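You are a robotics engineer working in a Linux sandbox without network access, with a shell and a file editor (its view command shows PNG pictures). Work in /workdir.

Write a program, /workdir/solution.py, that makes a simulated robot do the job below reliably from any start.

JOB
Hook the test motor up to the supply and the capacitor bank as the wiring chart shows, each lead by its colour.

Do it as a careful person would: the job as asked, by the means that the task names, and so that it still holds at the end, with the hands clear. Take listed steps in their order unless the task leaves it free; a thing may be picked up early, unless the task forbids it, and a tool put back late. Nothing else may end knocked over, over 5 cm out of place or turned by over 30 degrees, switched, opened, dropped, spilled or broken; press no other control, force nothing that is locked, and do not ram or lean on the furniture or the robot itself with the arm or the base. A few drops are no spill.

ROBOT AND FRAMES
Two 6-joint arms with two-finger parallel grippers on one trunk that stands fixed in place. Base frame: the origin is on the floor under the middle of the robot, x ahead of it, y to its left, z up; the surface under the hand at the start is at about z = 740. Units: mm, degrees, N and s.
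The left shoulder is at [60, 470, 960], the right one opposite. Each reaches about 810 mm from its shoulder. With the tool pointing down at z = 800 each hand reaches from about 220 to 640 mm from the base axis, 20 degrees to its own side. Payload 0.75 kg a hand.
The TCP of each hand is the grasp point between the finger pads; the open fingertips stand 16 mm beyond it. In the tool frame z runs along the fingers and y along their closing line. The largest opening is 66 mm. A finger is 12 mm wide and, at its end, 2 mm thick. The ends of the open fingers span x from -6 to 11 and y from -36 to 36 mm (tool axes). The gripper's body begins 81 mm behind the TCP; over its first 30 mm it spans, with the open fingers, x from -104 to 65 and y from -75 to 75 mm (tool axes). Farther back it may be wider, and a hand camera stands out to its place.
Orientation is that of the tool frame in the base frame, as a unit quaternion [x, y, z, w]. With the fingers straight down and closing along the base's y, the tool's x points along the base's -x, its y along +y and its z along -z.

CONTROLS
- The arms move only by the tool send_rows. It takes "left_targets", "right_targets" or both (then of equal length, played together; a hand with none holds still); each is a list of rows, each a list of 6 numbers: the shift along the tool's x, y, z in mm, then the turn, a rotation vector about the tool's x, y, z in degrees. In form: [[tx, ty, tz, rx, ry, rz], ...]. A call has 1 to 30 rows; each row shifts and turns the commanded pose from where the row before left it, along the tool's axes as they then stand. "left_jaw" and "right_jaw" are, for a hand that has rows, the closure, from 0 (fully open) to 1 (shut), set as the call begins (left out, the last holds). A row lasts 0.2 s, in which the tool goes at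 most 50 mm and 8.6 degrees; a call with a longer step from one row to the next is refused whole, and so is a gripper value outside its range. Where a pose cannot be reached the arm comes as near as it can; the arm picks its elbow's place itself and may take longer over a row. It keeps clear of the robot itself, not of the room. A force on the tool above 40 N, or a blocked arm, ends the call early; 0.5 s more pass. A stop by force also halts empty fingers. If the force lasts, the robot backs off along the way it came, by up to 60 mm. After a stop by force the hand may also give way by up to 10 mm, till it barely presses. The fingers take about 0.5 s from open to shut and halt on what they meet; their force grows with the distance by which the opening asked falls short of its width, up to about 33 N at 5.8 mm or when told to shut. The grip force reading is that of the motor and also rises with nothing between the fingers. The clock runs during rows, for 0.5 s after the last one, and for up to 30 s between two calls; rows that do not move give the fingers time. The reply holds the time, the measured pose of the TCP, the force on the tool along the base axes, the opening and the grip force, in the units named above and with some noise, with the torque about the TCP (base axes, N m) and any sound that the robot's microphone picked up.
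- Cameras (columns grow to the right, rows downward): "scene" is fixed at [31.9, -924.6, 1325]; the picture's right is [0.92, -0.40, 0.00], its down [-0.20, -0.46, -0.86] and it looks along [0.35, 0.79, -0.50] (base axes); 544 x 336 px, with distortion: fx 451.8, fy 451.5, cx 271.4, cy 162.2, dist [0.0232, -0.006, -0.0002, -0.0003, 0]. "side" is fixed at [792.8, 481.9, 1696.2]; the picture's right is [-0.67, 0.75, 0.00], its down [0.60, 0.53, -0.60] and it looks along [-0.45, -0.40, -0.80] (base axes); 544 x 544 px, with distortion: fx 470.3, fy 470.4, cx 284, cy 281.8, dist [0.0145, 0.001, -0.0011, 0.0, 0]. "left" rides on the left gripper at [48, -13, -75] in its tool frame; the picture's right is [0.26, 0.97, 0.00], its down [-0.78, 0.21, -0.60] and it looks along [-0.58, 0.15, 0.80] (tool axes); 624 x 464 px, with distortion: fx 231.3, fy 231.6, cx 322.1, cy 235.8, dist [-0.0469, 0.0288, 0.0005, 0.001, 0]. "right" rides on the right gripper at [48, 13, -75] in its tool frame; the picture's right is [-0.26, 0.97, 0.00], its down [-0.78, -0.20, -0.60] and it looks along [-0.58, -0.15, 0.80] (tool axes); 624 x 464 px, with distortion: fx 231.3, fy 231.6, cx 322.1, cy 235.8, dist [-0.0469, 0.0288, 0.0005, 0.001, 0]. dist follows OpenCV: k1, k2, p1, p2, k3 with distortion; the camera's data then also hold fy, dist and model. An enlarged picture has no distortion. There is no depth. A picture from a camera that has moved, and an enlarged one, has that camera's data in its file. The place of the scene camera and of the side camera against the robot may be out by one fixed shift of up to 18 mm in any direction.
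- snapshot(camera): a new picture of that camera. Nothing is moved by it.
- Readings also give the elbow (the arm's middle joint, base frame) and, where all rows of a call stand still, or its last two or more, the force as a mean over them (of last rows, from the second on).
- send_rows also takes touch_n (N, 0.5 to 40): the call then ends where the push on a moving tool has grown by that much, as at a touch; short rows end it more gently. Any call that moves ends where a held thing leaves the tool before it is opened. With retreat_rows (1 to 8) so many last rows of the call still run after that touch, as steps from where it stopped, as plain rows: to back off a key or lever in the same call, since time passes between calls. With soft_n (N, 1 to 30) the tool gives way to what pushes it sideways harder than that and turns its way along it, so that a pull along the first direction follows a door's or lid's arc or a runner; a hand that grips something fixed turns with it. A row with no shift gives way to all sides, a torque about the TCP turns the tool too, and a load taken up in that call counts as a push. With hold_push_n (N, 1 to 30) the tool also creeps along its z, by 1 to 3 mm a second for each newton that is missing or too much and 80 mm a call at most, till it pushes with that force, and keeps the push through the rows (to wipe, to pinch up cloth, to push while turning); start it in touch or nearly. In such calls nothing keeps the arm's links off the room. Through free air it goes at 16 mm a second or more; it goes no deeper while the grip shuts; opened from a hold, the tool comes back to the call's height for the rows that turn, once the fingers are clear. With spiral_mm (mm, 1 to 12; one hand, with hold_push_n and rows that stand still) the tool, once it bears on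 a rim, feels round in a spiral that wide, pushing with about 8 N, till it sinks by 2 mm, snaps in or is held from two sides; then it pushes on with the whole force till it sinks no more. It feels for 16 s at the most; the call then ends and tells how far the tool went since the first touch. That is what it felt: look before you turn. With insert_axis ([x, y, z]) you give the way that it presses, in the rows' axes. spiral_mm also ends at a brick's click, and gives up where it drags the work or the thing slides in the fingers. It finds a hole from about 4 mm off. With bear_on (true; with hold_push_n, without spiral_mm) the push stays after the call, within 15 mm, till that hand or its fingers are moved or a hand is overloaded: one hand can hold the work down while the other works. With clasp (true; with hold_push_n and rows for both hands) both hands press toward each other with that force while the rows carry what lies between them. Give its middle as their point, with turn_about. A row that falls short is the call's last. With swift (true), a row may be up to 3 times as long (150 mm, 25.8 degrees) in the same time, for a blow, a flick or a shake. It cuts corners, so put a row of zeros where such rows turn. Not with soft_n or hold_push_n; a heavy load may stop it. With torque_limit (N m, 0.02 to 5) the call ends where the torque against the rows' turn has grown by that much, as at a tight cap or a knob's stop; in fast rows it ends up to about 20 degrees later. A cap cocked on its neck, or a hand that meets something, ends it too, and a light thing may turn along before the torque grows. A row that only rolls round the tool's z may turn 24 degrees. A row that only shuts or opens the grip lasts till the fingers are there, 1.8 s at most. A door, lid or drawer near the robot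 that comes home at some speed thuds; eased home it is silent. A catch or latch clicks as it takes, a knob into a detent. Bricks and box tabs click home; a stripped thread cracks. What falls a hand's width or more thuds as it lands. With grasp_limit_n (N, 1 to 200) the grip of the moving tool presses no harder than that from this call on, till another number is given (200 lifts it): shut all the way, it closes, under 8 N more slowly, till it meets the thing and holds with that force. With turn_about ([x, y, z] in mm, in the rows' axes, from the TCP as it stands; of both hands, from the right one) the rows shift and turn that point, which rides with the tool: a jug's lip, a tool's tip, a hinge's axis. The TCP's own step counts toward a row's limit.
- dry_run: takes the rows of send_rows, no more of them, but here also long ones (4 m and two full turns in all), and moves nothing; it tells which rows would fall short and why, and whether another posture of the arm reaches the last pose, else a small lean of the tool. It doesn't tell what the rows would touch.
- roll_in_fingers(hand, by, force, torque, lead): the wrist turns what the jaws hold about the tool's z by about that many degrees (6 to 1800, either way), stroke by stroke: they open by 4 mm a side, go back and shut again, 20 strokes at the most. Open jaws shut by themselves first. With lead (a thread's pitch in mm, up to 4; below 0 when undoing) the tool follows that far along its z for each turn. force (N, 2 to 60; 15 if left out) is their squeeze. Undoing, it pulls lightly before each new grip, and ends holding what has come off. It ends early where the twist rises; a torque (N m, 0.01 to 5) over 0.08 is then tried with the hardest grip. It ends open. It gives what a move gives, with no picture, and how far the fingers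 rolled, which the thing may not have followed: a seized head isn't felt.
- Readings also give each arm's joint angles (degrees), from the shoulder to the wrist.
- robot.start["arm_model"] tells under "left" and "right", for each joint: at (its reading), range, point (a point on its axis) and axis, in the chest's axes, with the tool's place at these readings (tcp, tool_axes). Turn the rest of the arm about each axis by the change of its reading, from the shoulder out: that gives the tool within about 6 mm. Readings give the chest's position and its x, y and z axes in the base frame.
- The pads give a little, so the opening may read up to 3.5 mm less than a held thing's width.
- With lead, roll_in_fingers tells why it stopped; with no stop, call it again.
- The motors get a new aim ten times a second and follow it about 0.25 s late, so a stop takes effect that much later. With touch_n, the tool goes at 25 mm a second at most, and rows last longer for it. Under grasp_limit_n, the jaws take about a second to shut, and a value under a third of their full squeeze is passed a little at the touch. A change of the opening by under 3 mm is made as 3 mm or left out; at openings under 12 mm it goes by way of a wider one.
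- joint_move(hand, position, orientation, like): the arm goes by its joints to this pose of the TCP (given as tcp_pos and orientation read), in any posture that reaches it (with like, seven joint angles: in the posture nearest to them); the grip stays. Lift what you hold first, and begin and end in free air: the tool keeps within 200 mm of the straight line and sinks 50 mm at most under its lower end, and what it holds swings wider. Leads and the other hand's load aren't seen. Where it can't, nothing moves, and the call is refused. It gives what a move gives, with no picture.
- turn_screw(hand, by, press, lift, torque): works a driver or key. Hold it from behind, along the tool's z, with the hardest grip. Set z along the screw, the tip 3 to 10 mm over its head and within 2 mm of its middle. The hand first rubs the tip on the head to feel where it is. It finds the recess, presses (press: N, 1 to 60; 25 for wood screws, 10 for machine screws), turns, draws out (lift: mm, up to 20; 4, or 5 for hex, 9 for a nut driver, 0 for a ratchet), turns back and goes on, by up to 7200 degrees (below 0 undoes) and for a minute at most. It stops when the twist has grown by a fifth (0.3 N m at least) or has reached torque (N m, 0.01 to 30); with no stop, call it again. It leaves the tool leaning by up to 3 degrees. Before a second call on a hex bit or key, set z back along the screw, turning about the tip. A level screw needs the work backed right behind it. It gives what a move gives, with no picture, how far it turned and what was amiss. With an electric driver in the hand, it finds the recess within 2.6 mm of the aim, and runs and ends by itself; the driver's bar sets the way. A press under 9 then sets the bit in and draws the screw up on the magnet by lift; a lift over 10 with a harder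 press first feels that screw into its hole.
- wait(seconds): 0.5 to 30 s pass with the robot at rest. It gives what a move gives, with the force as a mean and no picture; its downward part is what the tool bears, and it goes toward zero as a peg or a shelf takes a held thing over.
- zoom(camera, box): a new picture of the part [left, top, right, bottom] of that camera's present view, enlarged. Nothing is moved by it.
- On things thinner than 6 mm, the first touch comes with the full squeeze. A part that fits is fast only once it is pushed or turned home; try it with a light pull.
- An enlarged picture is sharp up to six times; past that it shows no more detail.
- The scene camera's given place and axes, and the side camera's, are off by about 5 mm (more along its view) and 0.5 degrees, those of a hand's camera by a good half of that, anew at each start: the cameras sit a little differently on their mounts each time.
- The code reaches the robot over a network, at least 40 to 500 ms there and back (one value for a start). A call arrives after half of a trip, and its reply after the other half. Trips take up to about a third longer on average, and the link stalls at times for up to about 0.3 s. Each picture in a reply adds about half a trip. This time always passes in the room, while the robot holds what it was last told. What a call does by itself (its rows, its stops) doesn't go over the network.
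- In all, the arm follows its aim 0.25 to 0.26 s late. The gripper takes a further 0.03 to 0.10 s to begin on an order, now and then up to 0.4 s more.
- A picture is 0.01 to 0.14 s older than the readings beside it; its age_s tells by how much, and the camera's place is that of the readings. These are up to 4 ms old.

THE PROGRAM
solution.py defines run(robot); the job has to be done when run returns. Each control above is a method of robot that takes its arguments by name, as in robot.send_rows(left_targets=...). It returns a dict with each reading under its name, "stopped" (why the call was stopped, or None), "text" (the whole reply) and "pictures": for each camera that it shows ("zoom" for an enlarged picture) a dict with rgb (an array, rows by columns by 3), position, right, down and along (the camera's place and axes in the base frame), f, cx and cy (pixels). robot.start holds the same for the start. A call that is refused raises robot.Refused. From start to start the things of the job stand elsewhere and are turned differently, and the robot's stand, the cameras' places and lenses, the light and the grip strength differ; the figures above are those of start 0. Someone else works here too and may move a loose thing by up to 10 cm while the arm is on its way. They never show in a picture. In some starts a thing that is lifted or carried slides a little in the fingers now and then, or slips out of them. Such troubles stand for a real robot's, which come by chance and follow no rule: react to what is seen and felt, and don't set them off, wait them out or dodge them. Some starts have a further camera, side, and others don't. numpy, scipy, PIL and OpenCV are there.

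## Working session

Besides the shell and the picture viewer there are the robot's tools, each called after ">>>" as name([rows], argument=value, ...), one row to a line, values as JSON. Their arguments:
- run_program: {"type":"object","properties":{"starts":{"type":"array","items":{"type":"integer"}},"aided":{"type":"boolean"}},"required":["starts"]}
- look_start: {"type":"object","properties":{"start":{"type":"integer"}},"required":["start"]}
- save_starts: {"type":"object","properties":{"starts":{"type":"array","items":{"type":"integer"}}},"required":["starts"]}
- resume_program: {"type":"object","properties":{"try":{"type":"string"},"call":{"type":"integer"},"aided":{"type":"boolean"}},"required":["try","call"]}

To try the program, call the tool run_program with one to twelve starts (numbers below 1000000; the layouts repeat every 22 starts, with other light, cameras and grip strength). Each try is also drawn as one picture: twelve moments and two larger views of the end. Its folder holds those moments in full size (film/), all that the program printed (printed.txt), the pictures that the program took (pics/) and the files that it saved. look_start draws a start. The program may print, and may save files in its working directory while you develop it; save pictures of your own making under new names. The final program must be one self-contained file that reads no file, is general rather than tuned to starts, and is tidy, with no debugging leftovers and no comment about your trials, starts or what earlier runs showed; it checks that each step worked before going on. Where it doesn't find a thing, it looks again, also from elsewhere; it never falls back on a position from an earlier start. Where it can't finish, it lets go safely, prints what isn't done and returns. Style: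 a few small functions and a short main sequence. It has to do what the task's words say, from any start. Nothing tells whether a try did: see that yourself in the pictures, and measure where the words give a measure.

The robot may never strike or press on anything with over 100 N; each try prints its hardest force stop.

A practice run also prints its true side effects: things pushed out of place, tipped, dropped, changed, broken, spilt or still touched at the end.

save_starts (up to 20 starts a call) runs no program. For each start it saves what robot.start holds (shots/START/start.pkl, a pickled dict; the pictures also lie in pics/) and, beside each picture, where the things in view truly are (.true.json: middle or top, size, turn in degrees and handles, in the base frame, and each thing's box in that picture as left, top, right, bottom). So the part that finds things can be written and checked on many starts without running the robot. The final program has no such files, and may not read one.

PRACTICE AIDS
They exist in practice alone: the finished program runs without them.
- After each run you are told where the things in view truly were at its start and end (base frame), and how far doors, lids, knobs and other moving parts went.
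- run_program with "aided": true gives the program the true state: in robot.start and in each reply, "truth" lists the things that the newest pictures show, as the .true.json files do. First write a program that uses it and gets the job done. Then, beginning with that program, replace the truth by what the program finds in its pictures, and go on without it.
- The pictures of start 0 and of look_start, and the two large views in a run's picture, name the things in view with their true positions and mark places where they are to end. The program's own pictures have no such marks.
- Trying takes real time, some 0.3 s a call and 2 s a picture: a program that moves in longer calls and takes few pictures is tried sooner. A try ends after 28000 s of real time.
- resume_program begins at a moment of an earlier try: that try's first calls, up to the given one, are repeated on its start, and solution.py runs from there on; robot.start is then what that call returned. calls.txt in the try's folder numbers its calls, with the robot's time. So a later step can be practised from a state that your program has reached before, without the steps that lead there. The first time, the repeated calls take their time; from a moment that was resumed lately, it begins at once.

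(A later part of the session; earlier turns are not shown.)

```bash
cd /workdir && cat solution.py | head -520
```

```text
"""Hooks the test motor up to the supply and the capacitor bank, lead by lead, as the wiring chart shows.

Both arms are first calibrated on the sockets. One hand then lifts a lead by a plug, the other takes the plug that
hangs under it, and each feels its pin into its socket and pushes till it snaps in. Lengths are in mm, angles in degrees.
"""
from contextlib import suppress
from functools import partial
from itertools import permutations, product
from types import SimpleNamespace

import cv2
import numpy as np
from scipy import ndimage
from scipy.optimize import least_squares
from scipy.spatial.transform import Rotation

UP = np.array([0.0, 0.0, 1.0])
TABLE_Z = 740.0
RANDOM = np.random.default_rng(0)


class Setback(Exception):
    """A step did not work out and has to be begun again."""


class Stop(Setback):
    """The robot has ended a move early."""


# -------- Poses and shapes --------------------------------------------------------------------------------------------

def frame(rotation=np.eye(3), position=(0, 0, 0)):
    pose = np.eye(4)
    pose[:3, :3], pose[:3, 3] = rotation, position
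    return pose


def shift(*vector):
    return frame(position=np.ravel(vector))


def turn(axis, degrees):
    c, s = np.cos(np.radians(degrees)), np.sin(np.radians(degrees))
    i, j = {"x": (1, 2), "y": (2, 0), "z": (0, 1)}[axis]
    pose = np.eye(4)
    pose[i, i], pose[i, j], pose[j, i], pose[j, j] = c, -s, s, c
    return pose


def twist(six):
    """The pose for a shift (mm) and a rotation vector (degrees)."""
    return frame(cv2.Rodrigues(np.radians(np.array(six[3:], float)))[0], six[:3])


def untwist(pose):
    return np.concatenate([pose[:3, 3], Rotation.from_matrix(pose[:3, :3]).as_rotvec(degrees=True)])


def place(pose, points):
    return np.asarray(points) @ pose[:3, :3].T + pose[:3, 3]


def wrap(degrees):
    return (degrees + 180) % 360 - 180


def azimuth(vector):
    return np.degrees(np.arctan2(vector[1], vector[0]))


inv, norm = np.linalg.inv, np.linalg.norm


def unit(vectors):
    return vectors / norm(vectors, axis=-1, keepdims=True)


def block(xs, ys, zs):
    return np.array([(x, y, z) for x in xs for y in ys for z in zs], float)


def ring(radius, z, corners=16):
    a = np.linspace(0, 2 * np.pi, corners, endpoint=False)
    return np.c_[radius * np.cos(a), radius * np.sin(a), np.full(corners, z)]


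def moved(points, sixes):
    """The points under each of many twists."""
    return points @ Rotation.from_rotvec(sixes[:, 3:], degrees=True).as_matrix().transpose(0, 2, 1) + sixes[:, None, :3]


def evolve(score, spread, caution, count=2000):
    """The twist within about a spread that scores best, and its score; the search narrows from stage to stage."""
    x = RANDOM.normal(size=(5 * count, 6))
    for stage in range(8):
        total = score(x * spread, stage) - caution * (x ** 2).sum(1)
        best = x[np.argsort(-total)[:max(count // 12 >> stage, 10)]]
        x = RANDOM.choice(best, count) + RANDOM.normal(size=(count, 6)) * RANDOM.random((count, 1)) * 0.5 * 0.67 ** stage
        x[0] = best[0]
    return twist(best[0] * spread), total.max()


# A plug's frame lies in the middle of its body, with z along the pin.
BODY = np.vstack([block((-6.5, 6.5), (-5, 5), (-12.5, 12.5)), block((-5, 5), (-6.5, 6.5), (-12.5, 12.5)),
                  block((-5, 5), (-5, 5), (-14, 14))])
PIN = np.vstack([ring(1.85, 14), ring(1.85, 26), ring(1.1, 28)])
BOOT = np.vstack([ring(4.3, -14), ring(2.8, -24)])
PLUG = [BODY, PIN, BOOT]


def finger(gap, side):
    """One finger as convex pieces in the tool frame."""
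    tip = np.vstack([block((6.5, -6), (0, 2), (17,)), block((14, -13), (0, 17), (-20,))])
    root = np.vstack([tip[4:], block((20, -15), (3, 33), (-30,)), block((20, -22), (6, 40), (-45, -68))])
    return [(part + (0, gap / 2, 0)) * (1, side, 1) for part in (tip, root)]


# -------- Pictures ----------------------------------------------------------------------------------------------------

class View:
    """A picture with its camera's pose, as the arm's readings have it."""

    def __init__(self, picture, camera=None, hand=None, gap=None, tint=None):
        self.picture, self.hand, self.gap, self.tint, self.maps = picture, hand, gap, tint, {}
        self.camera = camera_pose(picture) if camera is None else camera
        self.size = np.array(picture["rgb"].shape[1::-1])
        logs = np.log(cv2.GaussianBlur(picture["rgb"].astype(np.float32), (0, 0), 0.8) + 6)
        self.tones = logs @ np.float32([[1, -0.5, 1 / 3], [-1, -0.5, 1 / 3], [0, 1, 1 / 3]])
        self.hidden = np.zeros(logs.shape[:2], np.float32)
        if hand is not None:
            self.hide(finger(gap, 1) + finger(gap, -1), [hand])

    def project(self, points):
        local = (points - self.camera[:3, 3]) @ self.camera[:3, :3]
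        depth = np.maximum(local[..., 2], 1)
        x, y = local[..., 0] / depth, local[..., 1] / depth
        p = self.picture
        if "dist" in p:
            k1, k2, p1, p2, _ = p["dist"]
            r = np.minimum(x * x + y * y, 4)
            gain = 1 + k1 * r + k2 * r * r
            x, y = x * gain + 2 * p1 * x * y + p2 * (r + 2 * x * x), y * gain + p1 * (r + 2 * y * y) + 2 * p2 * x * y
        return np.stack([p["f"] * x + p["cx"], p.get("fy", p["f"]) * y + p["cy"]], -1)

    def cover(self, parts):
        """The pixels that these convex pieces cover."""
        mask = np.zeros(self.size[::-1], np.float32)
        for part in parts:
            corners = self.project(part).clip(-2e4, 2e4).astype(np.int32)
            cv2.fillConvexPoly(mask, cv2.convexHull(corners), 1)
        return mask

    def hide(self, parts, poses):
        """Leaves out of all searches what a shape covers at these poses."""
        self.hidden = np.maximum(self.hidden, self.cover([place(pose, part) for pose in poses for part in parts]))

    def likeness(self, colour):
        if colour not in self.maps:
            self.maps[colour] = colour_map(self, colour, self.tint)
        return self.maps[colour]

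    def pixels_per_mm(self, point):
        return self.picture["f"] / max((point - self.camera[:3, 3]) @ self.camera[:3, 2], 1)


def camera_pose(picture):
    axes = np.c_[picture["right"], picture["down"], picture["along"]]
    return frame(Rotation.from_matrix(axes).as_matrix(), picture["position"])


def sample(image, pixels, outside=0):
    return cv2.remap(image, np.float32(pixels), None, cv2.INTER_LINEAR, borderValue=(outside,) * 3)


def outline(view, parts, pose, spacing):
    """Points on the visible silhouette of convex pieces, their outward normals in the picture, and their pieces."""
    hulls = [view.project(place(pose, part)).astype(np.float32) for part in parts]
    order = [cv2.convexHull(hull, returnPoints=False)[:, 0] for hull in hulls]
    points, normals, pieces = [], [], []
    for k, (part, hull, ring_order) in enumerate(zip(parts, hulls, order)):
        corners, flat = part[np.r_[ring_order, ring_order[0]]], hull[np.r_[ring_order, ring_order[0]]]
        steps = np.diff(flat, axis=0)
        run = np.r_[0, np.cumsum(norm(steps, axis=1))]
        if run[-1] < 4:
            continue
        at = np.linspace(0, run[-1], int(np.clip(run[-1] / spacing, 8, 120)), endpoint=False) + 0.01
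        edge = np.searchsorted(run, at) - 1
        share = ((at - run[edge]) / (run[edge + 1] - run[edge]))[:, None]
        pixels = flat[edge] + share * steps[edge]
        free = np.ones(len(at), bool)
        for j, other in enumerate(hulls):
            if j != k and np.all(other.min(0) < flat.max(0) + 2) and np.all(other.max(0) > flat.min(0) - 2):
                free &= [cv2.pointPolygonTest(other[order[j]], (float(u), float(v)), True) < -1.5 for u, v in pixels]
        points.append((corners[edge] + share * (corners[edge + 1] - corners[edge]))[free])
        normals.append((steps[edge][:, ::-1] * (1, -1) / norm(steps[edge], axis=1)[:, None])[free])
        pieces.append(np.full(free.sum(), k))
    if not points:
        return np.zeros((0, 3)), np.zeros((0, 2)), np.zeros(0, int)
    return np.vstack(points), np.vstack(normals), np.concatenate(pieces)


def find_edges(view, points, normals, pieces, reach, strength):
    """For each outline point the best edge within reach (pixels) along its normal; NaN where there is none."""
    offsets = np.arange(-np.ceil(reach) - 3, np.ceil(reach) + 3.1, 0.5)
    pixels = view.project(points)
    lines = pixels[:, None] + offsets[:, None] * normals[:, None]
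    score = strength(view, lines, pieces)
    usable = ndimage.maximum_filter1d(sample(view.hidden, lines, 1), 11, axis=1) < 0.1
    peak = (score >= ndimage.maximum_filter1d(score, 5, axis=1)) & usable & (np.abs(offsets) <= reach)
    best = np.argmax(score * peak * (1 - 0.4 * (offsets / reach) ** 2), axis=1).clip(1, len(offsets) - 2)
    before, top, after = (score[np.arange(len(best)), best + k] for k in (-1, 0, 1))
    offset = offsets[best] + 0.25 * (after - before) / np.maximum(2 * top - before - after, 1e-6)
    found = peak[np.arange(len(best)), best] & (top > 1)
    return np.where(found, (pixels * normals).sum(1) + offset, np.nan), usable[:, len(offsets) // 2]


def fit_shape(views, parts, guess, spread, strength, reaches, start=None):
    """Moves a shape onto the edges in the views.

    The pose may leave the guess by about spread (mm and degrees, in the shape's axes); reaches are the search
    widths of the rounds in mm. Gives the pose, and for each piece the share of its visible outline on an edge.
    """
    spread = np.array(spread, float)
    x = np.zeros(6) if start is None else untwist(inv(guess) @ start) / spread
    for reach in reaches:
        pose, seen = guess @ twist(x * spread), []
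        for view in views:
            scale = np.median([view.pixels_per_mm(place(pose, part).mean(0)) for part in parts])
            points, normals, pieces = outline(view, parts, pose, max(scale, 2))
            if len(points):
                width = max(reach * scale, 2)
                goal, visible = find_edges(view, place(pose, points), normals, pieces, width, strength)
                seen.append((view, points[visible], normals[visible], goal[visible], pieces[visible], width))
        if not seen:
            return pose, np.zeros(len(parts))

        def misses(x):
            pose = guess @ twist(x * spread)
            return np.concatenate([((view.project(place(pose, points)) * normals).sum(1) - goal) / width
                                   for view, points, normals, goal, _, width in seen])

        for _ in range(5):
            miss = misses(x)
            good = np.isfinite(miss)
            slope = np.array([misses(x + 0.01 * e) - miss for e in np.eye(6)]).T[good] / 0.01
            weighted = slope.T * 3 / (1 + (miss[good] / 0.4) ** 2)
            x = x - np.linalg.solve(weighted @ slope + np.eye(6), weighted @ miss[good] + x)
    hit, pieces = np.abs(misses(x)) < 0.6, np.concatenate([s[4] for s in seen])
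    shares = np.bincount(pieces, hit, len(parts)) / np.maximum(np.bincount(pieces, minlength=len(parts)), 8)
    return guess @ twist(x * spread), shares


def dark_edge(view, lines, pieces=None):
    """Edge strength for things that are darker than what surrounds them."""
    bright = np.exp(sample(view.tones, lines)[..., 2])
    return ndimage.gaussian_filter1d(bright, 1.5, axis=1, order=1) / (bright.max(1, keepdims=True) * 0.01)


def plug_edge(colour):
    """Edge strength for a plug: its colour ends at the rim of body and boot, and the bare pin has any rim."""
    def strength(view, lines, pieces):
        change = norm(ndimage.gaussian_filter1d(sample(view.tones, lines), 1.5, axis=1, order=1) * (1, 1, 0.4), axis=2)
        rim = np.minimum(change, 0.02 + change / 4) / 0.006
        likeness = ndimage.uniform_filter1d(sample(view.likeness(colour), lines), 5, axis=1)
        inside = np.maximum(np.roll(likeness, 5, axis=1), 0.7 if colour == "white" else 0.1)
        body = dark_edge(view, lines) if colour == "black" else rim * (0.1 + inside * (1 - np.roll(likeness, -5, axis=1)))
        return np.where(pieces[:, None] == 1, 0.9 * rim, body)
    return strength


# -------- Finding plugs -----------------------------------------------------------------------------------------------

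def ramp(value, low, high):
    return np.clip((value - low) / (high - low), 0, 1)


def colour_map(view, colour, table):
    """How much each pixel looks like a lead of this colour, judged against the bench top's tint."""
    red, blue = view.tones[..., 0] - table[0], view.tones[..., 1] - table[1]
    bench = (np.abs(red) < 0.06) & (np.abs(blue) < 0.1)
    bright = view.tones[..., 2] - np.median(view.tones[..., 2][bench] if bench.mean() > 0.03 else view.tones[..., 2])
    grey = ramp(blue, 0.08, 0.2) * ramp(blue, 0.6, 0.45) * ramp(np.abs(red + 0.08), 0.25, 0.15)
    dim = ramp(blue, 0.02, 0.15) * ramp(blue, 0.6, 0.45) * ramp(np.abs(red), 0.35, 0.25)
    bluish = ramp(blue, 0.45, 0.65) * ramp(red, -0.12, -0.22)
    gloom, shade = (top - view.tones[..., 2] for top in np.percentile(view.tones[::4, ::4, 2], (90, 98)))
    sooty = ramp(gloom, 0.7, 1.1) * ramp(blue, -0.15, -0.05) * ramp(blue, 0.6, 0.45) * ramp(np.abs(red), 0.35, 0.25)
    return np.float32({
        "red": ramp(red, 0.2, 0.4),
        "blue": bluish * ramp(bright, -1.1, -0.8),  # the supply's sides are a darker blue
        "green": ramp(red, -0.22, -0.4) * ramp(blue, 0.5, 0.35),
        "yellow": ramp(blue, -0.12, -0.3) * ramp(red, 0.35, 0.25),
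        "white": grey * ramp(bright, -0.25, -0.05),
        "black": np.maximum(dim * ramp(bright, -0.25, -0.45), grey * ramp(bright, 0.2, 0.05)),  # its faces shine
        "dark": dim * ramp(bright, -0.25, -0.45),
        "sooty": sooty,
        "pale": dim * ramp(shade, 1.3, 0.9),
        "bluish": bluish,
    }[colour]) * (1 - view.hidden)


def top_view(view, image, low, high, z, scale, outside=0):
    """The image as seen from straight above on the plane at z, and that plane's points."""
    x, y = np.meshgrid(np.arange(low[0], high[0], 1 / scale), np.arange(low[1], high[1], 1 / scale), indexing="ij")
    points = np.stack([x, y, np.full_like(x, z)], -1)
    return sample(image, view.project(points), outside), points


def lying(position, heading):
    """The pose of a plug that lies flat, its pin toward the heading and its x up."""
    return shift(position) @ turn("z", heading) @ turn("y", 90) @ turn("z", 180)


PLUG_SPOTS = [(block((-9, -4.5, 0, 4.5, 9), (-4, 0, 4), (0,)), 1.0), (block((-16, -19, -22), (0,), (0,)), 0.4),
              (block((-8, 0, 8), (-12, 12), (0,)), -0.5), (block((19, 23), (-5, 5), (0,)), -0.4),
              (block((-21,), (-8, 8), (0,)), -0.2), (block((20, 24, 34), (0,), (0,)), -0.3)]


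def spot_plugs(flat, points):
    """Poses of plug-shaped patches in a view from above, with their scores."""
    thick = cv2.blur(flat, (9, 9))
    labels, _ = ndimage.label(thick > 0.62)
    flat, found = cv2.GaussianBlur(flat, (0, 0), 1), []
    headings = np.arange(0, 360, 6)
    turns = np.array([turn("z", heading)[:2, :2] for heading in headings])
    for k, box in enumerate(ndimage.find_objects(labels), 1):
        cells = np.argwhere(labels[box] == k) + (box[0].start, box[1].start)
        if not 12 < len(cells) < 2500:
            continue
        cells = cells[np.all(cells % 2 == 0, axis=1)]
        if not len(cells):
            continue
        score = 0
        for spots, weight in PLUG_SPOTS:
            at = cells[:, None, None] + spots[:, :2] @ turns.transpose(0, 2, 1)
            score = score + weight * ndimage.map_coordinates(flat, np.moveaxis(at, -1, 0), order=1).mean(-1)
        while score.max() > 0.6:
            i, j = np.unravel_index(score.argmax(), score.shape)
            found.append((score[i, j], lying(points[tuple(cells[i])], headings[j])))
            local = (cells - cells[i]) @ turns[j]
            score[(np.abs(local[:, 0]) < 26) & (np.abs(local[:, 1]) < 12)] = 0
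    return found


def spot_lying(views, colour, middle, reach, floors):
    """Plugs of a colour that seem to lie on one of the floors near a point, as (score, pose), the best first."""
    spots = []
    raised = 5.5 if colour == "white" else 0.0  # of a white plug only the upper face shows well
    for floor in floors:
        tops = [top_view(view, view.likeness(colour), middle[:2] - reach, middle[:2] + reach, floor + 6.5 + raised, 1)
                for view in views]
        spots += spot_plugs(np.mean([flat for flat, _ in tops], axis=0), tops[0][1])
    return sorted([(score, shift(-raised * UP) @ pose) for score, pose in spots if score > 0.8], key=lambda s: -s[0])


def filled_with(views, colour, pose, part=0.8 * BODY):
    """How much of a part of a plug at this pose has a colour."""
    masks = [view.cover([place(pose, part)]) * (1 - view.hidden) for view in views]
    return np.mean([(view.likeness(colour) * mask).sum() / (mask.sum() + 1) for view, mask in zip(views, masks)])


def measure_lying(views, colour, score, guess, spread=(4, 3, 3, 6, 12, 10)):
    """The pose of a plug that was spotted, if its outline and its colour bear that out."""
    pose, shares = fit_shape(views, PLUG, guess, spread, plug_edge(colour), (3, 1.8, 1, 0.6))
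    own, dark = filled_with(views, colour, pose), filled_with(views, "dark", pose, BOOT * (0.7, 0.7, 1))
    if score + shares @ (0.6, 0.15, 0.25) > 1.55 and shares[0] > 0.45 and own > 0.2 and (dark > 0.5) == (colour == "black"):
        return pose


# Spots on and round a hanging plug (along its axis, onward in the picture, across, up), and what its colour counts there.
HANGING_SPOTS = [(np.array(list(product(*ranges)), float), weight) for *ranges, weight in (
    ((-11, -5, 0, 5, 11), (0,), (-5, 0, 5), (0,), 1.0), ((-18, -22, -25), (0,), (0,), (0,), 0.25),
    ((-26,), (0,), (0,), (5, 10, 16), 0.25), ((-12, 0, 12), (0,), (-11.5, 11.5), (0,), -0.6),
    ((14,), (9, 13), (-5, 5), (0,), -0.3), ((-14,), (-9, -16), (-7, 7), (0,), -0.3))]


def spot_hanging(views, colour, guess, spread):
    """The pose near the guess at which a plug on its cord best covers the colour, and its score."""
    spots = np.vstack([points for points, _ in HANGING_SPOTS])
    weights = np.concatenate([np.full(len(points), weight / len(points)) for points, weight in HANGING_SPOTS])
    maps = [cv2.GaussianBlur(view.likeness(colour), (0, 0), view.pixels_per_mm(guess[:3, 3])) for view in views]

    def score(sixes, _):
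        middles, ends = np.moveaxis(place(guess, moved(np.array([0 * UP, UP]), sixes)), 1, 0)
        total = 0
        for view, likeness in zip(views, maps):
            rays = unit(middles - view.camera[:3, 3])
            across = unit(np.cross(ends - middles, rays))
            axes = np.stack([ends - middles, np.cross(rays, across), across, UP + 0 * rays], 1)
            total += sample(likeness, view.project(middles[:, None] + spots @ axes)) @ weights / len(views)
        return total

    change, best = evolve(score, (*spread, 0), 0.015, 3000)
    return guess @ change, best


def measure_hanging(views, colour, guess, doubt):
    """The pose of a plug that hangs within some doubt (mm) of a guess, however it is tipped, and how well it shows."""
    tone = {"black": "sooty", "white": "pale", "blue": "bluish"}.get(colour, colour)
    edge, fits = plug_edge(colour if colour == "black" else tone), []
    for tipping in (8, 35):
        rough, score = spot_hanging(views, tone, guess, (*doubt, tipping, tipping))
        for yaw in (0, -30, 30):
            pose, shares = fit_shape(views, PLUG, rough @ turn("z", yaw), (3, 3, 3, 8, 8, 15), edge, (3, 1.8, 1, 0.5, 0.3))
            fits.append((pose, 0.5 * score + shares @ (1, 0.3, 0.3)))
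    pose, quality = max(fits, key=lambda fit: fit[1])
    return pose, quality


# The edges of a plug as they show from its x side: those that run along it, and those that run across.
LONG_EDGES = np.vstack([np.linspace(a, b, count) * (1, side, 1) for side in (1, -1) for a, b, count in (
    ((6.5, 5.05, -11), (6.5, 5.05, 11), 10), ((5.05, 6.5, -11), (5.05, 6.5, 11), 10),
    ((0, 1.8, 18), (0, 1.8, 25), 6), ((0, 4, -16.5), (0, 2.9, -23), 5))])
SHORT_EDGES = np.vstack([block((6.5,), np.linspace(-4, 4, 6), (-12.55, 12.55)), block((5.05,), np.linspace(-4, 4, 6), (-14, 14)),
                         block((0,), np.linspace(-0.4, 0.4, 6), (28,)), block((2.6,), (-1, 0, 1), (-24,))])


def edge_maps(flat, axis):
    """The edges that cross one axis of a picture, blurred less and less."""
    slope = norm(ndimage.gaussian_filter(flat, (2.5, 0.7, 0) if axis else (0.7, 2, 0), order=(1 - axis, axis, 0)), axis=2)
    ridges = np.float32((slope >= ndimage.maximum_filter1d(slope, 3, axis=axis)) * slope / (slope + 0.02))
    return [cv2.GaussianBlur(ridges, (0, 0), blur) * blur * 2.5 for blur in np.maximum(2.5 * 0.8 ** np.arange(8), 1.2)]


def fit_held(view, meant):
    """The pose of a plug that may have slid or tipped between the fingers, and how well it shows."""
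    z, y = np.meshgrid(np.arange(-36, 42, 1 / 6), np.arange(-16, 16, 1 / 6), indexing="ij")
    flat = sample(view.tones, view.project(place(meant, np.stack([0 * y + 5, y, z], -1))))
    eye, maps = place(inv(meant), view.camera[:3, 3]), (edge_maps(flat, 1), edge_maps(flat, 0))

    def fit(tilt):
        guess = shift(-3 * UP) @ turn("y", tilt) @ shift(3 * UP)

        def score(sixes, stage):
            rays = [place(guess, moved(points, sixes)) - eye for points in (LONG_EDGES, SHORT_EDGES)]
            hits = [sample(edges[stage], (eye + ray * (5 - eye[0]) / ray[..., :1] + (0, 16, 36))[..., 1:] * 6)
                    for edges, ray in zip(maps, rays)]
            return np.hstack(hits).mean(1) - 0.0006 * abs(tilt)

        change, best = evolve(score, (3, 1, 3.5, 1, 6, 1), 0.004, 900)
        return meant @ guess @ change, best

    return max((fit(tilt) for tilt in (0, -12, 12, 28, -30, 48)), key=lambda item: item[1])


# -------- Finding the sockets -----------------------------------------------------------------------------------------

# The panel's frame lies in the motor's middle rear socket, with the base frame's axes.
BOXES = {"supply": (165, 8, "115 V,230 V,N,AUX,TEMP,EARTH"), "motor": (0, 0, "U1,U2,Z1,TH,PE,Z2"),
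         "capacitor": (-165, 8, "COM,12 uF,16 uF,20 uF,25 uF,30 uF")}
SOCKETS = {label: np.array([-40.0 * (k // 3), y + 42 * (1 - k % 3), z])
           for y, z, labels in BOXES.values() for k, label in enumerate(labels.split(","))}
SOCKET_RINGS = [ring(7.1, 0, 24) + at for at in SOCKETS.values()]
BOX_HEIGHT = 48.0
PANEL_Z = TABLE_Z + BOX_HEIGHT


def search_panel(view, guess, spread):
    """The pose near the guess at which the most sockets fall on dark rings in white."""
    bright = np.exp(view.tones[..., 2]) * (1 - view.hidden)
    white = np.percentile(bright, 98)
    inner = ring(4.8, 0, 6)
    outer = np.array([(11, 0, 0), (8, 8, 0), (8, -8, 0), (0, 11, 0), (0, -11, 0), (0, 20, 0), (0, -20, 0)])
    pivot = 0.3 * view.camera[:3, 3] + 0.7 * view.hand[:3, 3]
    spots = place(guess, np.vstack([at + np.vstack([inner, outer]) for at in SOCKETS.values()])) - pivot

    def score(sixes, _):
        shade = sample(bright, view.project(moved(spots, sixes) + pivot)).reshape(len(sixes), len(SOCKETS), -1)
        ground = np.sort(shade[..., len(inner):], axis=-1)[..., 1:4].mean(-1) + 1
        return (ramp(1 - shade[..., :len(inner)].mean(-1) / ground, 0.1, 0.7) * ramp(ground / white, 0.2, 0.6)).sum(1)

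    return shift(pivot) @ evolve(score, spread, 0.03)[0] @ shift(-pivot) @ guess


def fit_panel(view, panel):
    """The panel's pose as a picture has it, and how much of each socket's rim shows."""
    return fit_shape([view], SOCKET_RINGS, panel, (2, 2, 2, 0.7, 0.7, 0.7), dark_edge, (2.5, 1.5, 0.7))


def spot_panel(view):
    """A rough pose of the panel, from the row of three white tops."""
    bright = np.exp(view.tones[..., 2])
    white = np.float32(ramp(bright / np.percentile(bright, 98), 0.7, 0.85) * ramp(view.tones[..., 1] - view.tint[1], 0.05, 0.15))
    flat, points = top_view(view, white, (150, -500), (800, 500), PANEL_Z + 5, 0.25)
    best = (-np.inf, None)
    for yaw in range(-20, 21, 5):
        x, y, _ = np.moveaxis(place(turn("z", -yaw), block(range(-160, 161, 4), range(-300, 301, 4), (0,))), -1, 0)
        edge = np.maximum(np.abs(x + 16) - 52, np.abs(np.abs(np.abs(y) - 82.5) - 82.5) - 69)
        pattern = np.where(edge < 0, 1, -1.0 * (edge < 25)).reshape(81, -1)
        score = cv2.filter2D(flat, -1, pattern, borderType=cv2.BORDER_CONSTANT)
        at = points.reshape(-1, 3)[score.argmax()]
        best = max(best, (score.max(), shift(at[0], at[1], PANEL_Z) @ turn("z", yaw)), key=lambda item: item[0])
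    return best[1]


# -------- Arms --------------------------------------------------------------------------------------------------------

# How far each joint comes to rest from its command (degrees), and its stiffness (N m per radian).
SAG = np.array([0.0, 1.0, 0.4, 0.0, 0.2, 0.0])
SLACK = np.array([0.08, 0.55, 0.27, 0.0, 0.1, 0.0])
STIFFNESS = np.array([60.0, 230.0, 250.0, 70.0, 135.0, 30.0])


class Arm:
    """One arm with its camera. Joint angles are as read; poses are true ones, once the arm is calibrated."""

    def __init__(self, robot, name):
        self.robot, self.name, self.side = robot, name, 1 if name == "left" else -1
        model = robot.start["arm_model"][name]
        shoulder, elbow, wrist = (np.array(model["point"][k]) for k in (1, 3, 5))
        self.shoulder = shoulder + np.round(robot.start["chest position"])
        self.upper, self.fore, self.reach = norm(elbow - shoulder), norm(wrist - elbow), norm(model["tcp"] - wrist)
        self.crook = np.degrees(np.arccos((elbow - shoulder)[2] / self.upper)) * np.sign(
            (elbow - shoulder)[:2] @ (wrist - shoulder)[:2]) - model["at"][1]
        self.low, self.high = np.delete(np.array(model["range"]), 2, 0).T
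        self.low[2], self.high[2] = self.crook + 16, 159  # never straight, nor folded against the upper arm
        self.errors, self.tint, self.heard = np.zeros(12), None, ""
        self.held, self.meant = None, None  # a plug's pose in the tool frame, as last seen and as the grip was meant
        self.firm = False  # whether the grip is one for plugging in
        self.read(robot.start)
        self.command = self.joints - SAG
```

```bash
cd /workdir && sed -n 520,1000p solution.py
```

```text
        self.command = self.joints - SAG
        self.lens = robot.start["pictures"][name]
        self.given_mount = inv(self.read_pose) @ camera_pose(self.lens)

    def read(self, reply):
        name = self.name
        self.read_pose = frame(Rotation.from_quat(reply[name + "_orientation"]).as_matrix(), reply[name + "_tcp_pos"])
        self.joints = self.sharpen(np.delete(np.array(reply[name + "_joint angles"], float), 2), self.read_pose)
        self.gap = reply[name + "_finger_gap"]
        self.force = np.array(reply.get(name + "_mean force", reply[name + "_wrist_force"]))
        self.heard += "".join(line for line in reply["text"].splitlines() if line.startswith("heard"))
        self.reply = reply

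    @property
    def pose(self):
        return self.forward(self.joints)

    @property
    def mount(self):
        return self.given_mount @ twist(self.errors[6:])

    def chain(self, q):
        s = -self.side
        base = shift(self.shoulder) @ turn("z", s * q[0])
        elbow = base @ turn("y", q[1] + self.crook) @ shift(0, 0, self.upper) @ turn("y", q[2] - self.crook)
        wrist = elbow @ shift(0, 0, self.fore) @ turn("z", s * q[3]) @ turn("y", q[4]) @ turn("z", s * q[5])
        return wrist @ shift(0, 0, self.reach)

    def forward(self, q):
        return self.chain(q + self.errors[:6])

    def jacobian(self, q, point=np.eye(4)):
        """How a frame that rides on the tool shifts and turns along its own axes, per degree of each joint."""
        back = inv(self.chain(q) @ point)
        return np.array([untwist(back @ self.chain(q + 0.01 * e) @ point) for e in np.eye(6)]).T / 0.01

    def sharpen(self, q, pose):
        """Rounded joint angles, refined by the pose that was read with them."""
        slope = self.jacobian(q)
        return q + np.linalg.solve(slope.T @ slope + np.eye(6), slope.T @ untwist(inv(self.chain(q)) @ pose))

    def solve(self, pose):
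        """The joint angles for a pose with the wrist bent forward, whether or not the arm can take them."""
        x, y, z = pose[:3, 3] - pose[:3, 2] * self.reach - self.shoulder
        far, s = np.clip(norm((x, y, z)), 120, self.upper + self.fore - 0.1), -self.side
        waist, slope = azimuth((x, y)), np.degrees(np.arctan2(np.hypot(x, y), z))
        lift = np.degrees(np.arccos((self.upper ** 2 + far ** 2 - self.fore ** 2) / (2 * self.upper * far)))
        drop = np.degrees(np.arccos((self.fore ** 2 + far ** 2 - self.upper ** 2) / (2 * self.fore * far)))
        m = (turn("z", waist) @ turn("y", slope + drop))[:3, :3].T @ pose[:3, :3]
        roll, bend, spin = azimuth(m[:, 2]), np.degrees(np.arccos(np.clip(m[2, 2], -1, 1))), azimuth(m[2] * (-1, 1, 1))
        return wrap(np.array([s * waist, slope - lift - self.crook, lift + drop + self.crook, s * roll, bend, s * spin])
                    - self.errors[:6])

    def postures(self, pose, margin=4):
        """The joint angles that reach a pose with a margin to all limits, in a list that is empty if there are none."""
        q = self.solve(pose)
        return [q] if min((q - self.low).min(), (self.high - q).min(), q[4] / 1.5) > margin else []

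    def toward(self, pose, q=None, point=np.eye(4), weights=(1, 1, 1, 3, 3, 3)):
        """The joint angles near q that bring a frame riding on the tool as close as they can to a pose."""
        q = self.joints if q is None else q
        weights, effort = np.array(weights, float), np.diag([0.1, 0.1, 0.1, 0.3, 0.3, 0.3]) ** 2
        for _ in range(6):
            slope = self.jacobian(q + self.errors[:6], point) * weights[:, None]
            miss = untwist(inv(self.forward(q) @ point) @ pose) * weights
            step = np.linalg.solve(slope.T @ slope + effort, slope.T @ miss)
            q = np.clip(q + step / max(np.abs(step).max() / 15, 1), self.low + 1, self.high - 1)
            if np.abs(step).max() < 0.05:
                break
        return q

    def displaced(self, q, vector):
        """These joint angles with the tool moved by a vector and the wrist's joints as they are."""
        goal, q = self.forward(q)[:3, 3] + vector, q.copy()
        q[2] = max(q[2], self.low[2] + 4)
        for _ in range(6):
            pose = self.forward(q)
            slope = pose[:3, :3] @ self.jacobian(q + self.errors[:6])[:3, :3]
            q[:3] += np.linalg.solve(slope.T @ slope + 0.05 * np.eye(3), slope.T @ (goal - pose[:3, 3])).clip(-15, 15)
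            q[1:3] = np.clip(q[1:3], self.low[1:3] + 4, self.high[1:3] - 4)
        return q

    def give(self, point):
        """How far a point that rides on the tool yields for each newton with which it is pushed up."""
        slope = np.degrees((self.pose @ point)[:3, :3] @ self.jacobian(self.joints + self.errors[:6], point)[:3])
        return slope @ (slope[2] / STIFFNESS) / 1000

    def check(self):
        if self.reply["stopped"]:
            self.command = self.joints
            raise Stop(self.reply["stopped"])

    def rows_to(self, end, speed):
        """How many rows it takes to bring the command to these joint angles."""
        line = np.linspace(self.command, end, 9)
        steps = np.array([untwist(inv(self.chain(a)) @ self.chain(b)) for a, b in zip(line, line[1:])])
        return 1 + int(8 * max(norm(steps[:, :3], axis=1).max() / speed * 5, norm(steps[:, 3:], axis=1).max() / 8,
                               np.abs(line[1] - line[0]).max() / 12))

    def commands(self, path):
        """The commands for a path; in the last, each joint is told to go on by what will hold it back."""
        way = path[-1] - (path[-2] if len(path) > 1 else self.joints)
        last = np.where((np.abs(way) < 0.04) & (len(path) == 1), self.command, path[-1] - SAG + np.sign(way) * SLACK)
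        return [q - SAG for q in path[:-1]] + [last]

    def move(self, *path, speed=200):
        move({self: path}, speed)

    def note_lag(self, before):
        """Brings the remembered command in line with where the free arm has come to rest."""
        way, lag = self.joints - before, self.joints - self.command - SAG
        self.command = self.joints - SAG - np.where(np.abs(way) > 0.1, -np.sign(way) * SLACK, lag.clip(-SLACK, SLACK))

    def swing(self, q):
        """Goes to these joint angles by the joints, whichever way the wrist is bent."""
        pose, before = self.chain(q - SAG), self.joints
        try:
            self.read(self.robot.joint_move(hand=self.name, position=pose[:3, 3].tolist(), like=np.insert(q, 2, 0).tolist(),
                                            orientation=Rotation.from_matrix(pose[:3, :3]).as_quat().tolist()))
        except self.robot.Refused as refusal:
            raise Setback(refusal) from None
        self.check()
        self.command = q - SAG
        self.note_lag(before)

    def settle(self, pose, point=np.eye(4), within=1.0, speed=80, tries=4):
        """Brings a frame that rides on the tool to a nearby pose; gives the distance that is left."""
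        for _ in range(tries):
            self.move(self.toward(pose, point=point), speed=speed)
            miss = norm((self.pose @ point - pose)[:3, 3])
            if miss < within:
                break
        return miss

    def bear(self, force, aim, point=np.eye(4)):
        """One step toward pushing with a force at a frame that rides on the tool, which is kept turned like the aim."""
        pose, slope = self.pose @ point, self.jacobian(self.joints + self.errors[:6], point)
        torque = np.degrees(slope[:3].T @ pose[:3, :3].T @ (force + self.force)) / 1000
        tilt = untwist(inv(pose) @ aim) * (0, 0, 0, 0.8, 0.8, 0.8)
        upright = np.linalg.solve(slope.T @ slope + 0.03 * np.eye(6), slope.T @ tilt)
        with suppress(Setback):
            drive({self: [self.command + np.degrees(torque / STIFFNESS) + upright]}, speed=30)

    def grip(self, gap):
        self.held, self.firm = None, False
        for _ in range(3):
            with suppress(Setback):
                return send({self: np.zeros((3, 6))}, **{self.name + "_jaw": 1 - gap / 66})
        raise Setback("the fingers are held up")

    def look(self, point=None, width=None):
        """A picture from the hand's camera; with a point, enlarged to so many mm around it."""
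        if point is None:
            picture = self.robot.snapshot(camera=self.name)["pictures"][self.name]
        else:
            whole = View(self.lens, self.pose @ self.mount)
            half = whole.size * np.clip(width * whole.pixels_per_mm(point) / whole.size[1], 1 / 6, 1) / 2
            middle = np.clip(whole.project(point), half, whole.size - half)
            box = np.r_[middle - half, middle + half].round().astype(int).tolist()
            picture = self.robot.zoom(camera=self.name, box=box)["pictures"]["zoom"]
        self.joints = self.sharpen(self.joints, camera_pose(picture) @ inv(self.given_mount))
        return View(picture, self.pose @ self.mount, self.pose, self.gap, self.tint)


def send(rows, **options):
    """Plays rows on one arm or on both."""
    reply = next(iter(rows)).robot.send_rows(**{arm.name + "_targets": rows[arm].tolist() for arm in rows}, **options)
    for arm in rows:
        arm.read(reply)
        if reply["stopped"]:
            arm.command = arm.joints
    arm.check()


def drive(commands, speed):
    """Takes each arm's command through its joint angles, the arms keeping in step."""
    rows = {arm: [] for arm in commands}
    for ends in zip(*commands.values()):
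        count = max(arm.rows_to(end, speed) for arm, end in zip(commands, ends))
        for arm, end in zip(commands, ends):
            poses = [arm.chain(q) for q in np.linspace(arm.command, end, count + 1)]
            rows[arm] += [untwist(inv(a) @ b) for a, b in zip(poses, poses[1:])]
            arm.command = end
    for parts in zip(*(np.array_split(steps, (len(steps) + 27) // 28) for steps in rows.values())):
        send({arm: np.vstack([part, np.zeros((2, 6))]) for arm, part in zip(rows, parts)})


def move(paths, speed):
    """Takes each arm through its postures in free air."""
    before = {arm: path[-2] if len(path) > 1 else arm.joints for arm, path in paths.items()}
    drive({arm: arm.commands(path) for arm, path in paths.items()}, speed)
    for arm, path in paths.items():
        arm.note_lag(before[arm])
        if np.abs((arm.joints - path[-1]) * (1, 1, 1, 1, 3, 1)).max() > 60 or arm.joints[2] < arm.crook + 5:
            arm.swing(path[-1])


# -------- The bench ---------------------------------------------------------------------------------------------------

def hand_pose(heading, lean):
    """The hand pointing down and leaning toward a heading, with its camera on that side."""
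    return turn("z", heading) @ turn("y", 180 - lean) @ turn("z", 180)


def hand_points(gap):
    """Points on the outside of the hand, in the tool frame."""
    levels = ((16.5, -5.5, 1.5), (-2, -9, 9), (-20, -13, 17), (-33, -15, 30), (-50, -22, 33), (-70, -22, 33))
    finger = np.vstack([block((6, back), (gap / 2, gap / 2 + thick), (z,)) for z, back, thick in levels])
    return np.vstack([finger, finger * (1, -1, 1), block((40, 52, 64), (-26, 0, 26), (-64, -80, -100)),
                      block((-25, 25), range(-75, 76, 15), (-78, -111)),
                      *(block((x,), (-24, 0, 24), (z,)) for x, z in ((-55, -84), (-80, -86), (-104, -92), (-115, -117), (-78, -136))),
                      block((-32, 32), (-32, 32), (-140, -170, -200, -230))])


def platform_distance(points):
    return np.maximum(points[..., 0] - 172, points[..., 2] - 832)


class Bench:
    """What is known of the bench: where the panel stands, and which sockets hold a plug."""

    def __init__(self, arms):
        self.arms, self.panel, self.sightings, self.chart_front = arms, None, [], {1: 205.0, -1: 205.0}
        self.filled, self.unsure = {}, set()  # the yaw of the plug in each socket, and where it may not be home

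    @property
    def table(self):
        return self.panel[2, 3] - BOX_HEIGHT

    @property
    def clock(self):
        return max(arm.reply["clock"] for arm in self.arms.values())

    def other(self, arm):
        return next(other for other in self.arms.values() if other is not arm)

    def solids(self, cords=0):
        """The lower and upper corners of all that stands on the bench, in the panel's frame."""
        floor = -BOX_HEIGHT
        solids = [((-67, y - 69, floor), (35, y + 69, z)) for y, z, _ in BOXES.values()]
        solids += [((75, -65, floor), (202, 65, -43)), ((35, -55, floor), (100, 0, -25)), ((88, -48, floor), (186, 48, 100))]
        for side, front in self.chart_front.items():
            y = sorted((0, 265 * side))
            solids += [((front + 0.5 * max(top - 90, 0), y[0], floor), (600, y[1], top)) for top in (90, 170, 250, 330)]
        solids += [(SOCKETS[name] - (8 + cords, 8 + cords, 0), SOCKETS[name] + (8 + cords, 8 + cords, 38 + cords))
                   for name in self.filled]
        return np.array(solids, float)

    def distance(self, points, cords=0):
        """How far each point is from the things on the bench and from the robot's own platform."""
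        solids, local = self.solids(cords), place(inv(self.panel), points)[..., None, :]
        outside = np.maximum(solids[:, 0] - local, local - solids[:, 1])
        things = (norm(outside.clip(0), axis=-1) + outside.max(-1).clip(None, 0)).min(-1)
        return np.minimum(things, platform_distance(points))

    def floor(self, point):
        """The height of what a thing at this place would lie on."""
        at = place(inv(self.panel), point)[:2]
        tops = [high[2] for low, high in self.solids()[:6] if np.all(low[:2] < at) and np.all(at < high[:2])]
        return self.panel[2, 3] + max(tops, default=-BOX_HEIGHT)

    def note_free(self, point):
        """Takes the chart's stand to begin only behind a point at which a plug lies."""
        x, y, _ = place(inv(self.panel), point)
        if abs(y) < 290:
            self.chart_front[np.sign(y)] = max(self.chart_front[np.sign(y)], x + 45)

    def within(self, point):
        x, y, _ = place(inv(self.panel), point)
        return -230 < x < 300 and abs(y) < 680

    def room(self, pose, gap, cords=0):
        """The room that is left round a hand at this pose; the fingertips may reach the table."""
        local = hand_points(gap)
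        points = place(pose, local) + 10 * UP * (local[:, 2:] > 0)
        above = np.where(local[:, 2] > -30, np.inf, points[:, 2] - self.table)
        return (np.minimum(self.distance(points, cords), above) - 0.04 * norm(local, axis=1)).min()

    def path_room(self, arm, path, gap, cords=0):
        poses = [arm.forward(q) for a, b in zip(path, path[1:])
                 for q in np.linspace(a, b, int(np.abs((b - a) * (3, 3, 3, 1, 1, 1)).max() / 8) + 2)[1:]]
        return min(min(self.room(pose, gap, cords), pose[2, 3] - self.table) for pose in poses)

    def sight_panel(self, arm, view, doubt):
        """Finds the panel in a picture, near where it is expected, and learns from it; tells whether it could."""
        guess = search_panel(view, self.panel, np.array([3, 3, 3, 1, 1, 1]) * doubt)
        fits = [fit_shape([view], SOCKET_RINGS, guess @ shift(x, y, 0), np.array([4, 4, 4, 1.5, 1.5, 1.5]) * doubt,
                          dark_edge, (3.5, 2.5, 1.5, 0.7)) for x, y in product((0, -40, 40), (0, -42, 42))]
        (_, rival), (pose, shares) = sorted(fits, key=lambda fit: (fit[1] > 0.7).sum())[-2:]
        centres = np.array(list(SOCKETS.values()))[shares > 0.7]
        if len(centres) < max(8, (rival > 0.7).sum() + 2):
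            return False
        rays = place(inv(view.camera) @ pose, centres)
        self.sightings.append(SimpleNamespace(arm=arm, joints=arm.joints, view=view, centres=centres, rays=unit(rays)))
        if self.calibrate() < 0.6:
            return True
        self.sightings.pop()
        self.calibrate()
        return False

    def calibrate(self):
        """Finds the joints' offsets, the cameras' seats and the panel's place that agree with all sightings."""
        spread = np.r_[np.tile([1.2, 0.5, 0.7, 3, 2.5, 3, 2.5, 2.5, 2.5, 0.3, 0.3, 0.3], 2), 50, 50, 2, 5]
        prior = np.r_[np.zeros(24), self.panel[:2, 3], PANEL_Z, 0]

        def misses(x):
            self.arms["left"].errors, self.arms["right"].errors = x[:12], x[12:24]
            self.panel = shift(x[24:27]) @ turn("z", x[27])
            for sighting in self.sightings:
                sighting.view.camera = sighting.arm.forward(sighting.joints) @ sighting.arm.mount
            slants = [unit(place(inv(s.view.camera) @ self.panel, s.centres)) - s.rays for s in self.sightings]
            return np.concatenate([(x - prior) / spread] + [slant.ravel() / 0.004 for slant in slants])

        start = np.r_[self.arms["left"].errors, self.arms["right"].errors, self.panel[:3, 3], azimuth(self.panel[:, 0])]
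        best = least_squares(misses, start, x_scale=spread, loss="soft_l1", f_scale=2, ftol=1e-4, max_nfev=30).x
        return np.sqrt(np.mean(misses(best) ** 2))


def viewpoints(bench, arm, target, distance, turns):
    """Clear postures from which the camera has the target in the open part of its picture, the nearest first."""
    found = []
    for heading, lean in turns:
        pose = hand_pose(heading, lean)
        pose[:3, 3] = target - place(pose, arm.mount[:3, 3] + distance * np.array([-0.31, 0.06 * arm.side, 0.95]))
        if pose[2, 3] > bench.table + 60 and bench.room(pose, 66, cords=40) > 25:
            found += arm.postures(pose, margin=8)
    return sorted(found, key=lambda q: np.abs(q - arm.joints).sum())


def home(arm):
    return arm.solve(shift(280, 540 * arm.side, 1040) @ hand_pose(180, 0))


def travel(bench, arm, goal):
    """Takes the empty hand to a posture, over whatever is in the way."""
    start = arm.joints
    up, down = (arm.displaced(q, UP * max(bench.table + 220 - arm.forward(q)[2, 3], 0)) for q in (start, goal))
    enough = min(25, *(bench.room(arm.forward(q), arm.gap, cords=30) - 1 for q in (start, goal)))
    raised = [np.r_[q[0], home(arm)[1:3], q[3:]] for q in (up, down)]
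    path = max(([up, down, goal], [up, *raised, down, goal]),
               key=lambda path: min(bench.path_room(arm, [start, *path], arm.gap, cords=30), enough))
    arm.move(*path, speed=240)


def calibrate_arm(bench, arm):
    """Shows the panel to a hand's camera from a round of viewpoints; tells whether it was seen often enough."""
    seen = 0
    for heading, lean, distance in CALIBRATION_VIEWS:
        turns = [((heading + change) * arm.side, lean) for change in (0, -20, 20)]
        for q in viewpoints(bench, arm, place(bench.panel, (-20, 80 * arm.side, 0)), distance, turns)[:1]:
            travel(bench, arm, q)
            seen += bench.sight_panel(arm, arm.look(), doubt=3 if seen < 3 else 1)
    travel(bench, arm, home(arm))
    return seen >= 4


def get_bearings(bench):
    """Finds the panel, and calibrates both arms on it."""
    for arm in bench.arms.values():
        arm.move(home(arm))
        view = arm.look()
        ground = top_view(view, view.tones, (280, 560 * arm.side - 260), (420, 560 * arm.side + 260), TABLE_Z, 0.2)[0]
        arm.tint = np.median(ground.reshape(-1, 3), axis=0)
    for x, arm in product((330, 390), bench.arms.values()):
        arm.move(arm.solve(shift(x, 110 * arm.side, 1100) @ hand_pose(180, -10)))
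        bench.panel, bench.sightings = spot_panel(arm.look()), []
        if calibrate_arm(bench, arm) and calibrate_arm(bench, bench.other(arm)):
            return
    raise Setback("the sockets are not in sight")


CALIBRATION_VIEWS = [(-160, 10, 270), (-160, -15, 220), (-100, 20, 230), (-60, 45, 260), (-20, 20, 200),
                     (20, 40, 240), (70, 10, 220), (140, -10, 260)]


# -------- Grips and postures ------------------------------------------------------------------------------------------

# Lean of the hand toward the cord, turn about the vertical and lean to the side.
GRIPS = list(product((35, 28), (8, -8), (0,))) + list(product((35, 28, 15, 0, -20, -35), (0,), (0, 12, -12, 26, -26)))
CATCH = shift(0, 0, -3.5) @ turn("y", 41 - 90) @ shift(0, 0, -6)  # the hand's pose in the frame of a hanging plug
LONGEST = 460.0  # how far one plug of a long lead hangs under the other


def opening(roll=0):
    """How wide the fingers come down on a plug; a hand that leans to the side would else reach over it."""
    return 28 - abs(roll) / 4


def hand_on_plug(lean, yaw=0, roll=0):
    """The hand's pose in the frame of a lying plug, with the fingertips just down on what the plug lies on."""
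    pose = shift(0, 0, -3) @ turn("x", yaw) @ turn("z", roll) @ turn("y", lean - 90) @ shift(0, 0, -11.5)
    tips = place(pose, block((-5.5, 5.5), (-opening(roll) / 2, opening(roll) / 2), (16.5,)))
    return shift(-6.5 - tips[:, 0].min(), 0, 0) @ pose


def levelled(plug):
    """A plug's pose without its roll, and without a slope that is too slight to matter."""
    slope = np.degrees(np.arcsin(plug[2, 2]))
    return lying(plug[:3, 3], azimuth(plug[:, 2])) @ turn("y", slope if abs(slope) > 12 else 0)


def seated(bench, socket, yaw=0.0):
    """A plug's pose in a socket; at no yaw its x is toward the robot."""
    return bench.panel @ shift(SOCKETS[socket]) @ turn("z", yaw) @ turn("y", 180) @ shift(0, 0, -14)


def ease(bench, arm, q, gap):
    """How comfortable a posture is: 0 at best, and less the nearer it is to a thing or to a limit of the arm."""
    room = bench.room(arm.forward(q), gap)
    limits = min((q - arm.low).min(), (arm.high - q).min(), q[4] - 3)
    return -np.inf if room < 0 else min(room - 12, 0) + min(limits - 15, 0)


def plugging_way(bench, arm, socket, held):
    """The best way to have a plug in a socket, as (ease, posture, yaw)."""
    best = (-np.inf, None, None)
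    for yaw in range(-70, 71, 10):
        hand = seated(bench, socket, yaw) @ inv(held)
        sinking = platform_distance(place(shift(-40 * UP) @ hand, hand_points(12))).min()  # a push aims that much lower
        for q, above in product(arm.postures(hand), arm.postures(shift(25 * UP) @ hand)):
            if np.abs(q - above).max() < 40:
                score = ease(bench, arm, q, 24) - abs(yaw) / 16 + min(sinking - 12, 0)
                best = max(best, (score, q, yaw), key=lambda way: way[0])
    return best


def taking_ways(bench, plug):
    """Ways to take a lying plug; best are those in which it can be plugged in without a change of grip."""
    ways = []
    for arm, (lean, yaw, roll) in product(bench.arms.values(), GRIPS):
        for q in arm.postures(plug @ hand_on_plug(lean, yaw, roll)):
            score = ease(bench, arm, q, opening(roll)) - abs(yaw) / 3 - roll ** 2 / 42
            score += (lean - 35) / 2 if lean >= 28 else -18 - abs(lean - 15) / 8
            ways.append(SimpleNamespace(score=score, arm=arm, plug=plug, grip=(lean, yaw, roll), posture=q))
    return [way for way in ways if way.score > -np.inf]


def meeting_place(bench, giver, lead):
    """Where the lower plug of a raised lead is to hang: over the bare strip in front of the boxes, and anew after a setback."""
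    x, y, z = [(-120, 50, 180), (-85, 20, 200), (-105, 80, 175), (-70, 0, 200), (-130, 60, 215)][lead.setbacks % 5]
    return np.array([place(bench.panel, (x, 0, 0))[0], y * giver.side, bench.table + z])


def leeway(arm, lead, ahead, aside, up):
    """A step from one plug of a lead toward an arm's side, shortened for a short lead."""
    return np.array([ahead, aside * arm.side, up]) * min((lead.hang - 130) / 350, 1)


def hanging(arm, position, heading=0):
    """The pose of a plug that hangs pin down, facing an arm's side or, at a heading of 90, the robot."""
    return shift(position) @ turn("z", (heading - 90) * arm.side) @ turn("y", 180)


def following(arm, plug, heading=0):
    """A hanging plug's pose, turned only as far as a hand from that heading can turn after it."""
    plain = hanging(arm, plug[:3, 3], heading)
    turns = Rotation.from_matrix((inv(plain) @ plug)[:3, :3]).as_euler("XYZ", degrees=True)
    turns[2] = wrap(4 * turns[2]) / 4
    x, y, z = (turns - turns.clip((-3, -6, -3), (3, 0, 3))).clip((-45, -33, -28), (45, 2, 28))
    return plain @ turn("x", x) @ turn("y", y) @ turn("z", z)


def best_heading(arm, plug):
    """From where to take a hanging plug: from the side, unless a hand cannot follow its tilt from there."""
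    side, front = (np.degrees(norm(following(arm, plug, heading)[:3, 2] - plug[:3, 2])) for heading in (0, 90))
    return 90 if side > max(9, front + 2) else 0


def facing_posture(arm, position):
    """The posture in which a hand points to the other's side and has a plug that hangs at a position in its fingers."""
    return arm.toward(hanging(arm, position) @ CATCH, np.array([40.0, 20, 110, 50, 45, -80]))


def raised_posture(arm, lead, position, dip=0):
    """The posture in which the held plug stands about pin up, with the other end of its lead at a position.

    The hand points ahead and up, less steeply by dip, and is rolled so that coming down will not twist the cord.
    """
    top = shift(position + (lead.hang - 40) * UP) @ turn("z", 180) @ shift(18, 0, 0)
    for tilt in sorted(product(range(-60, 61, 10), repeat=2), key=lambda tilt: np.hypot(tilt[0], tilt[1] + dip)):
        for q in arm.postures(top @ twist((0, 0, 0, *tilt, 0)) @ shift(40 * UP) @ inv(arm.held)):
```

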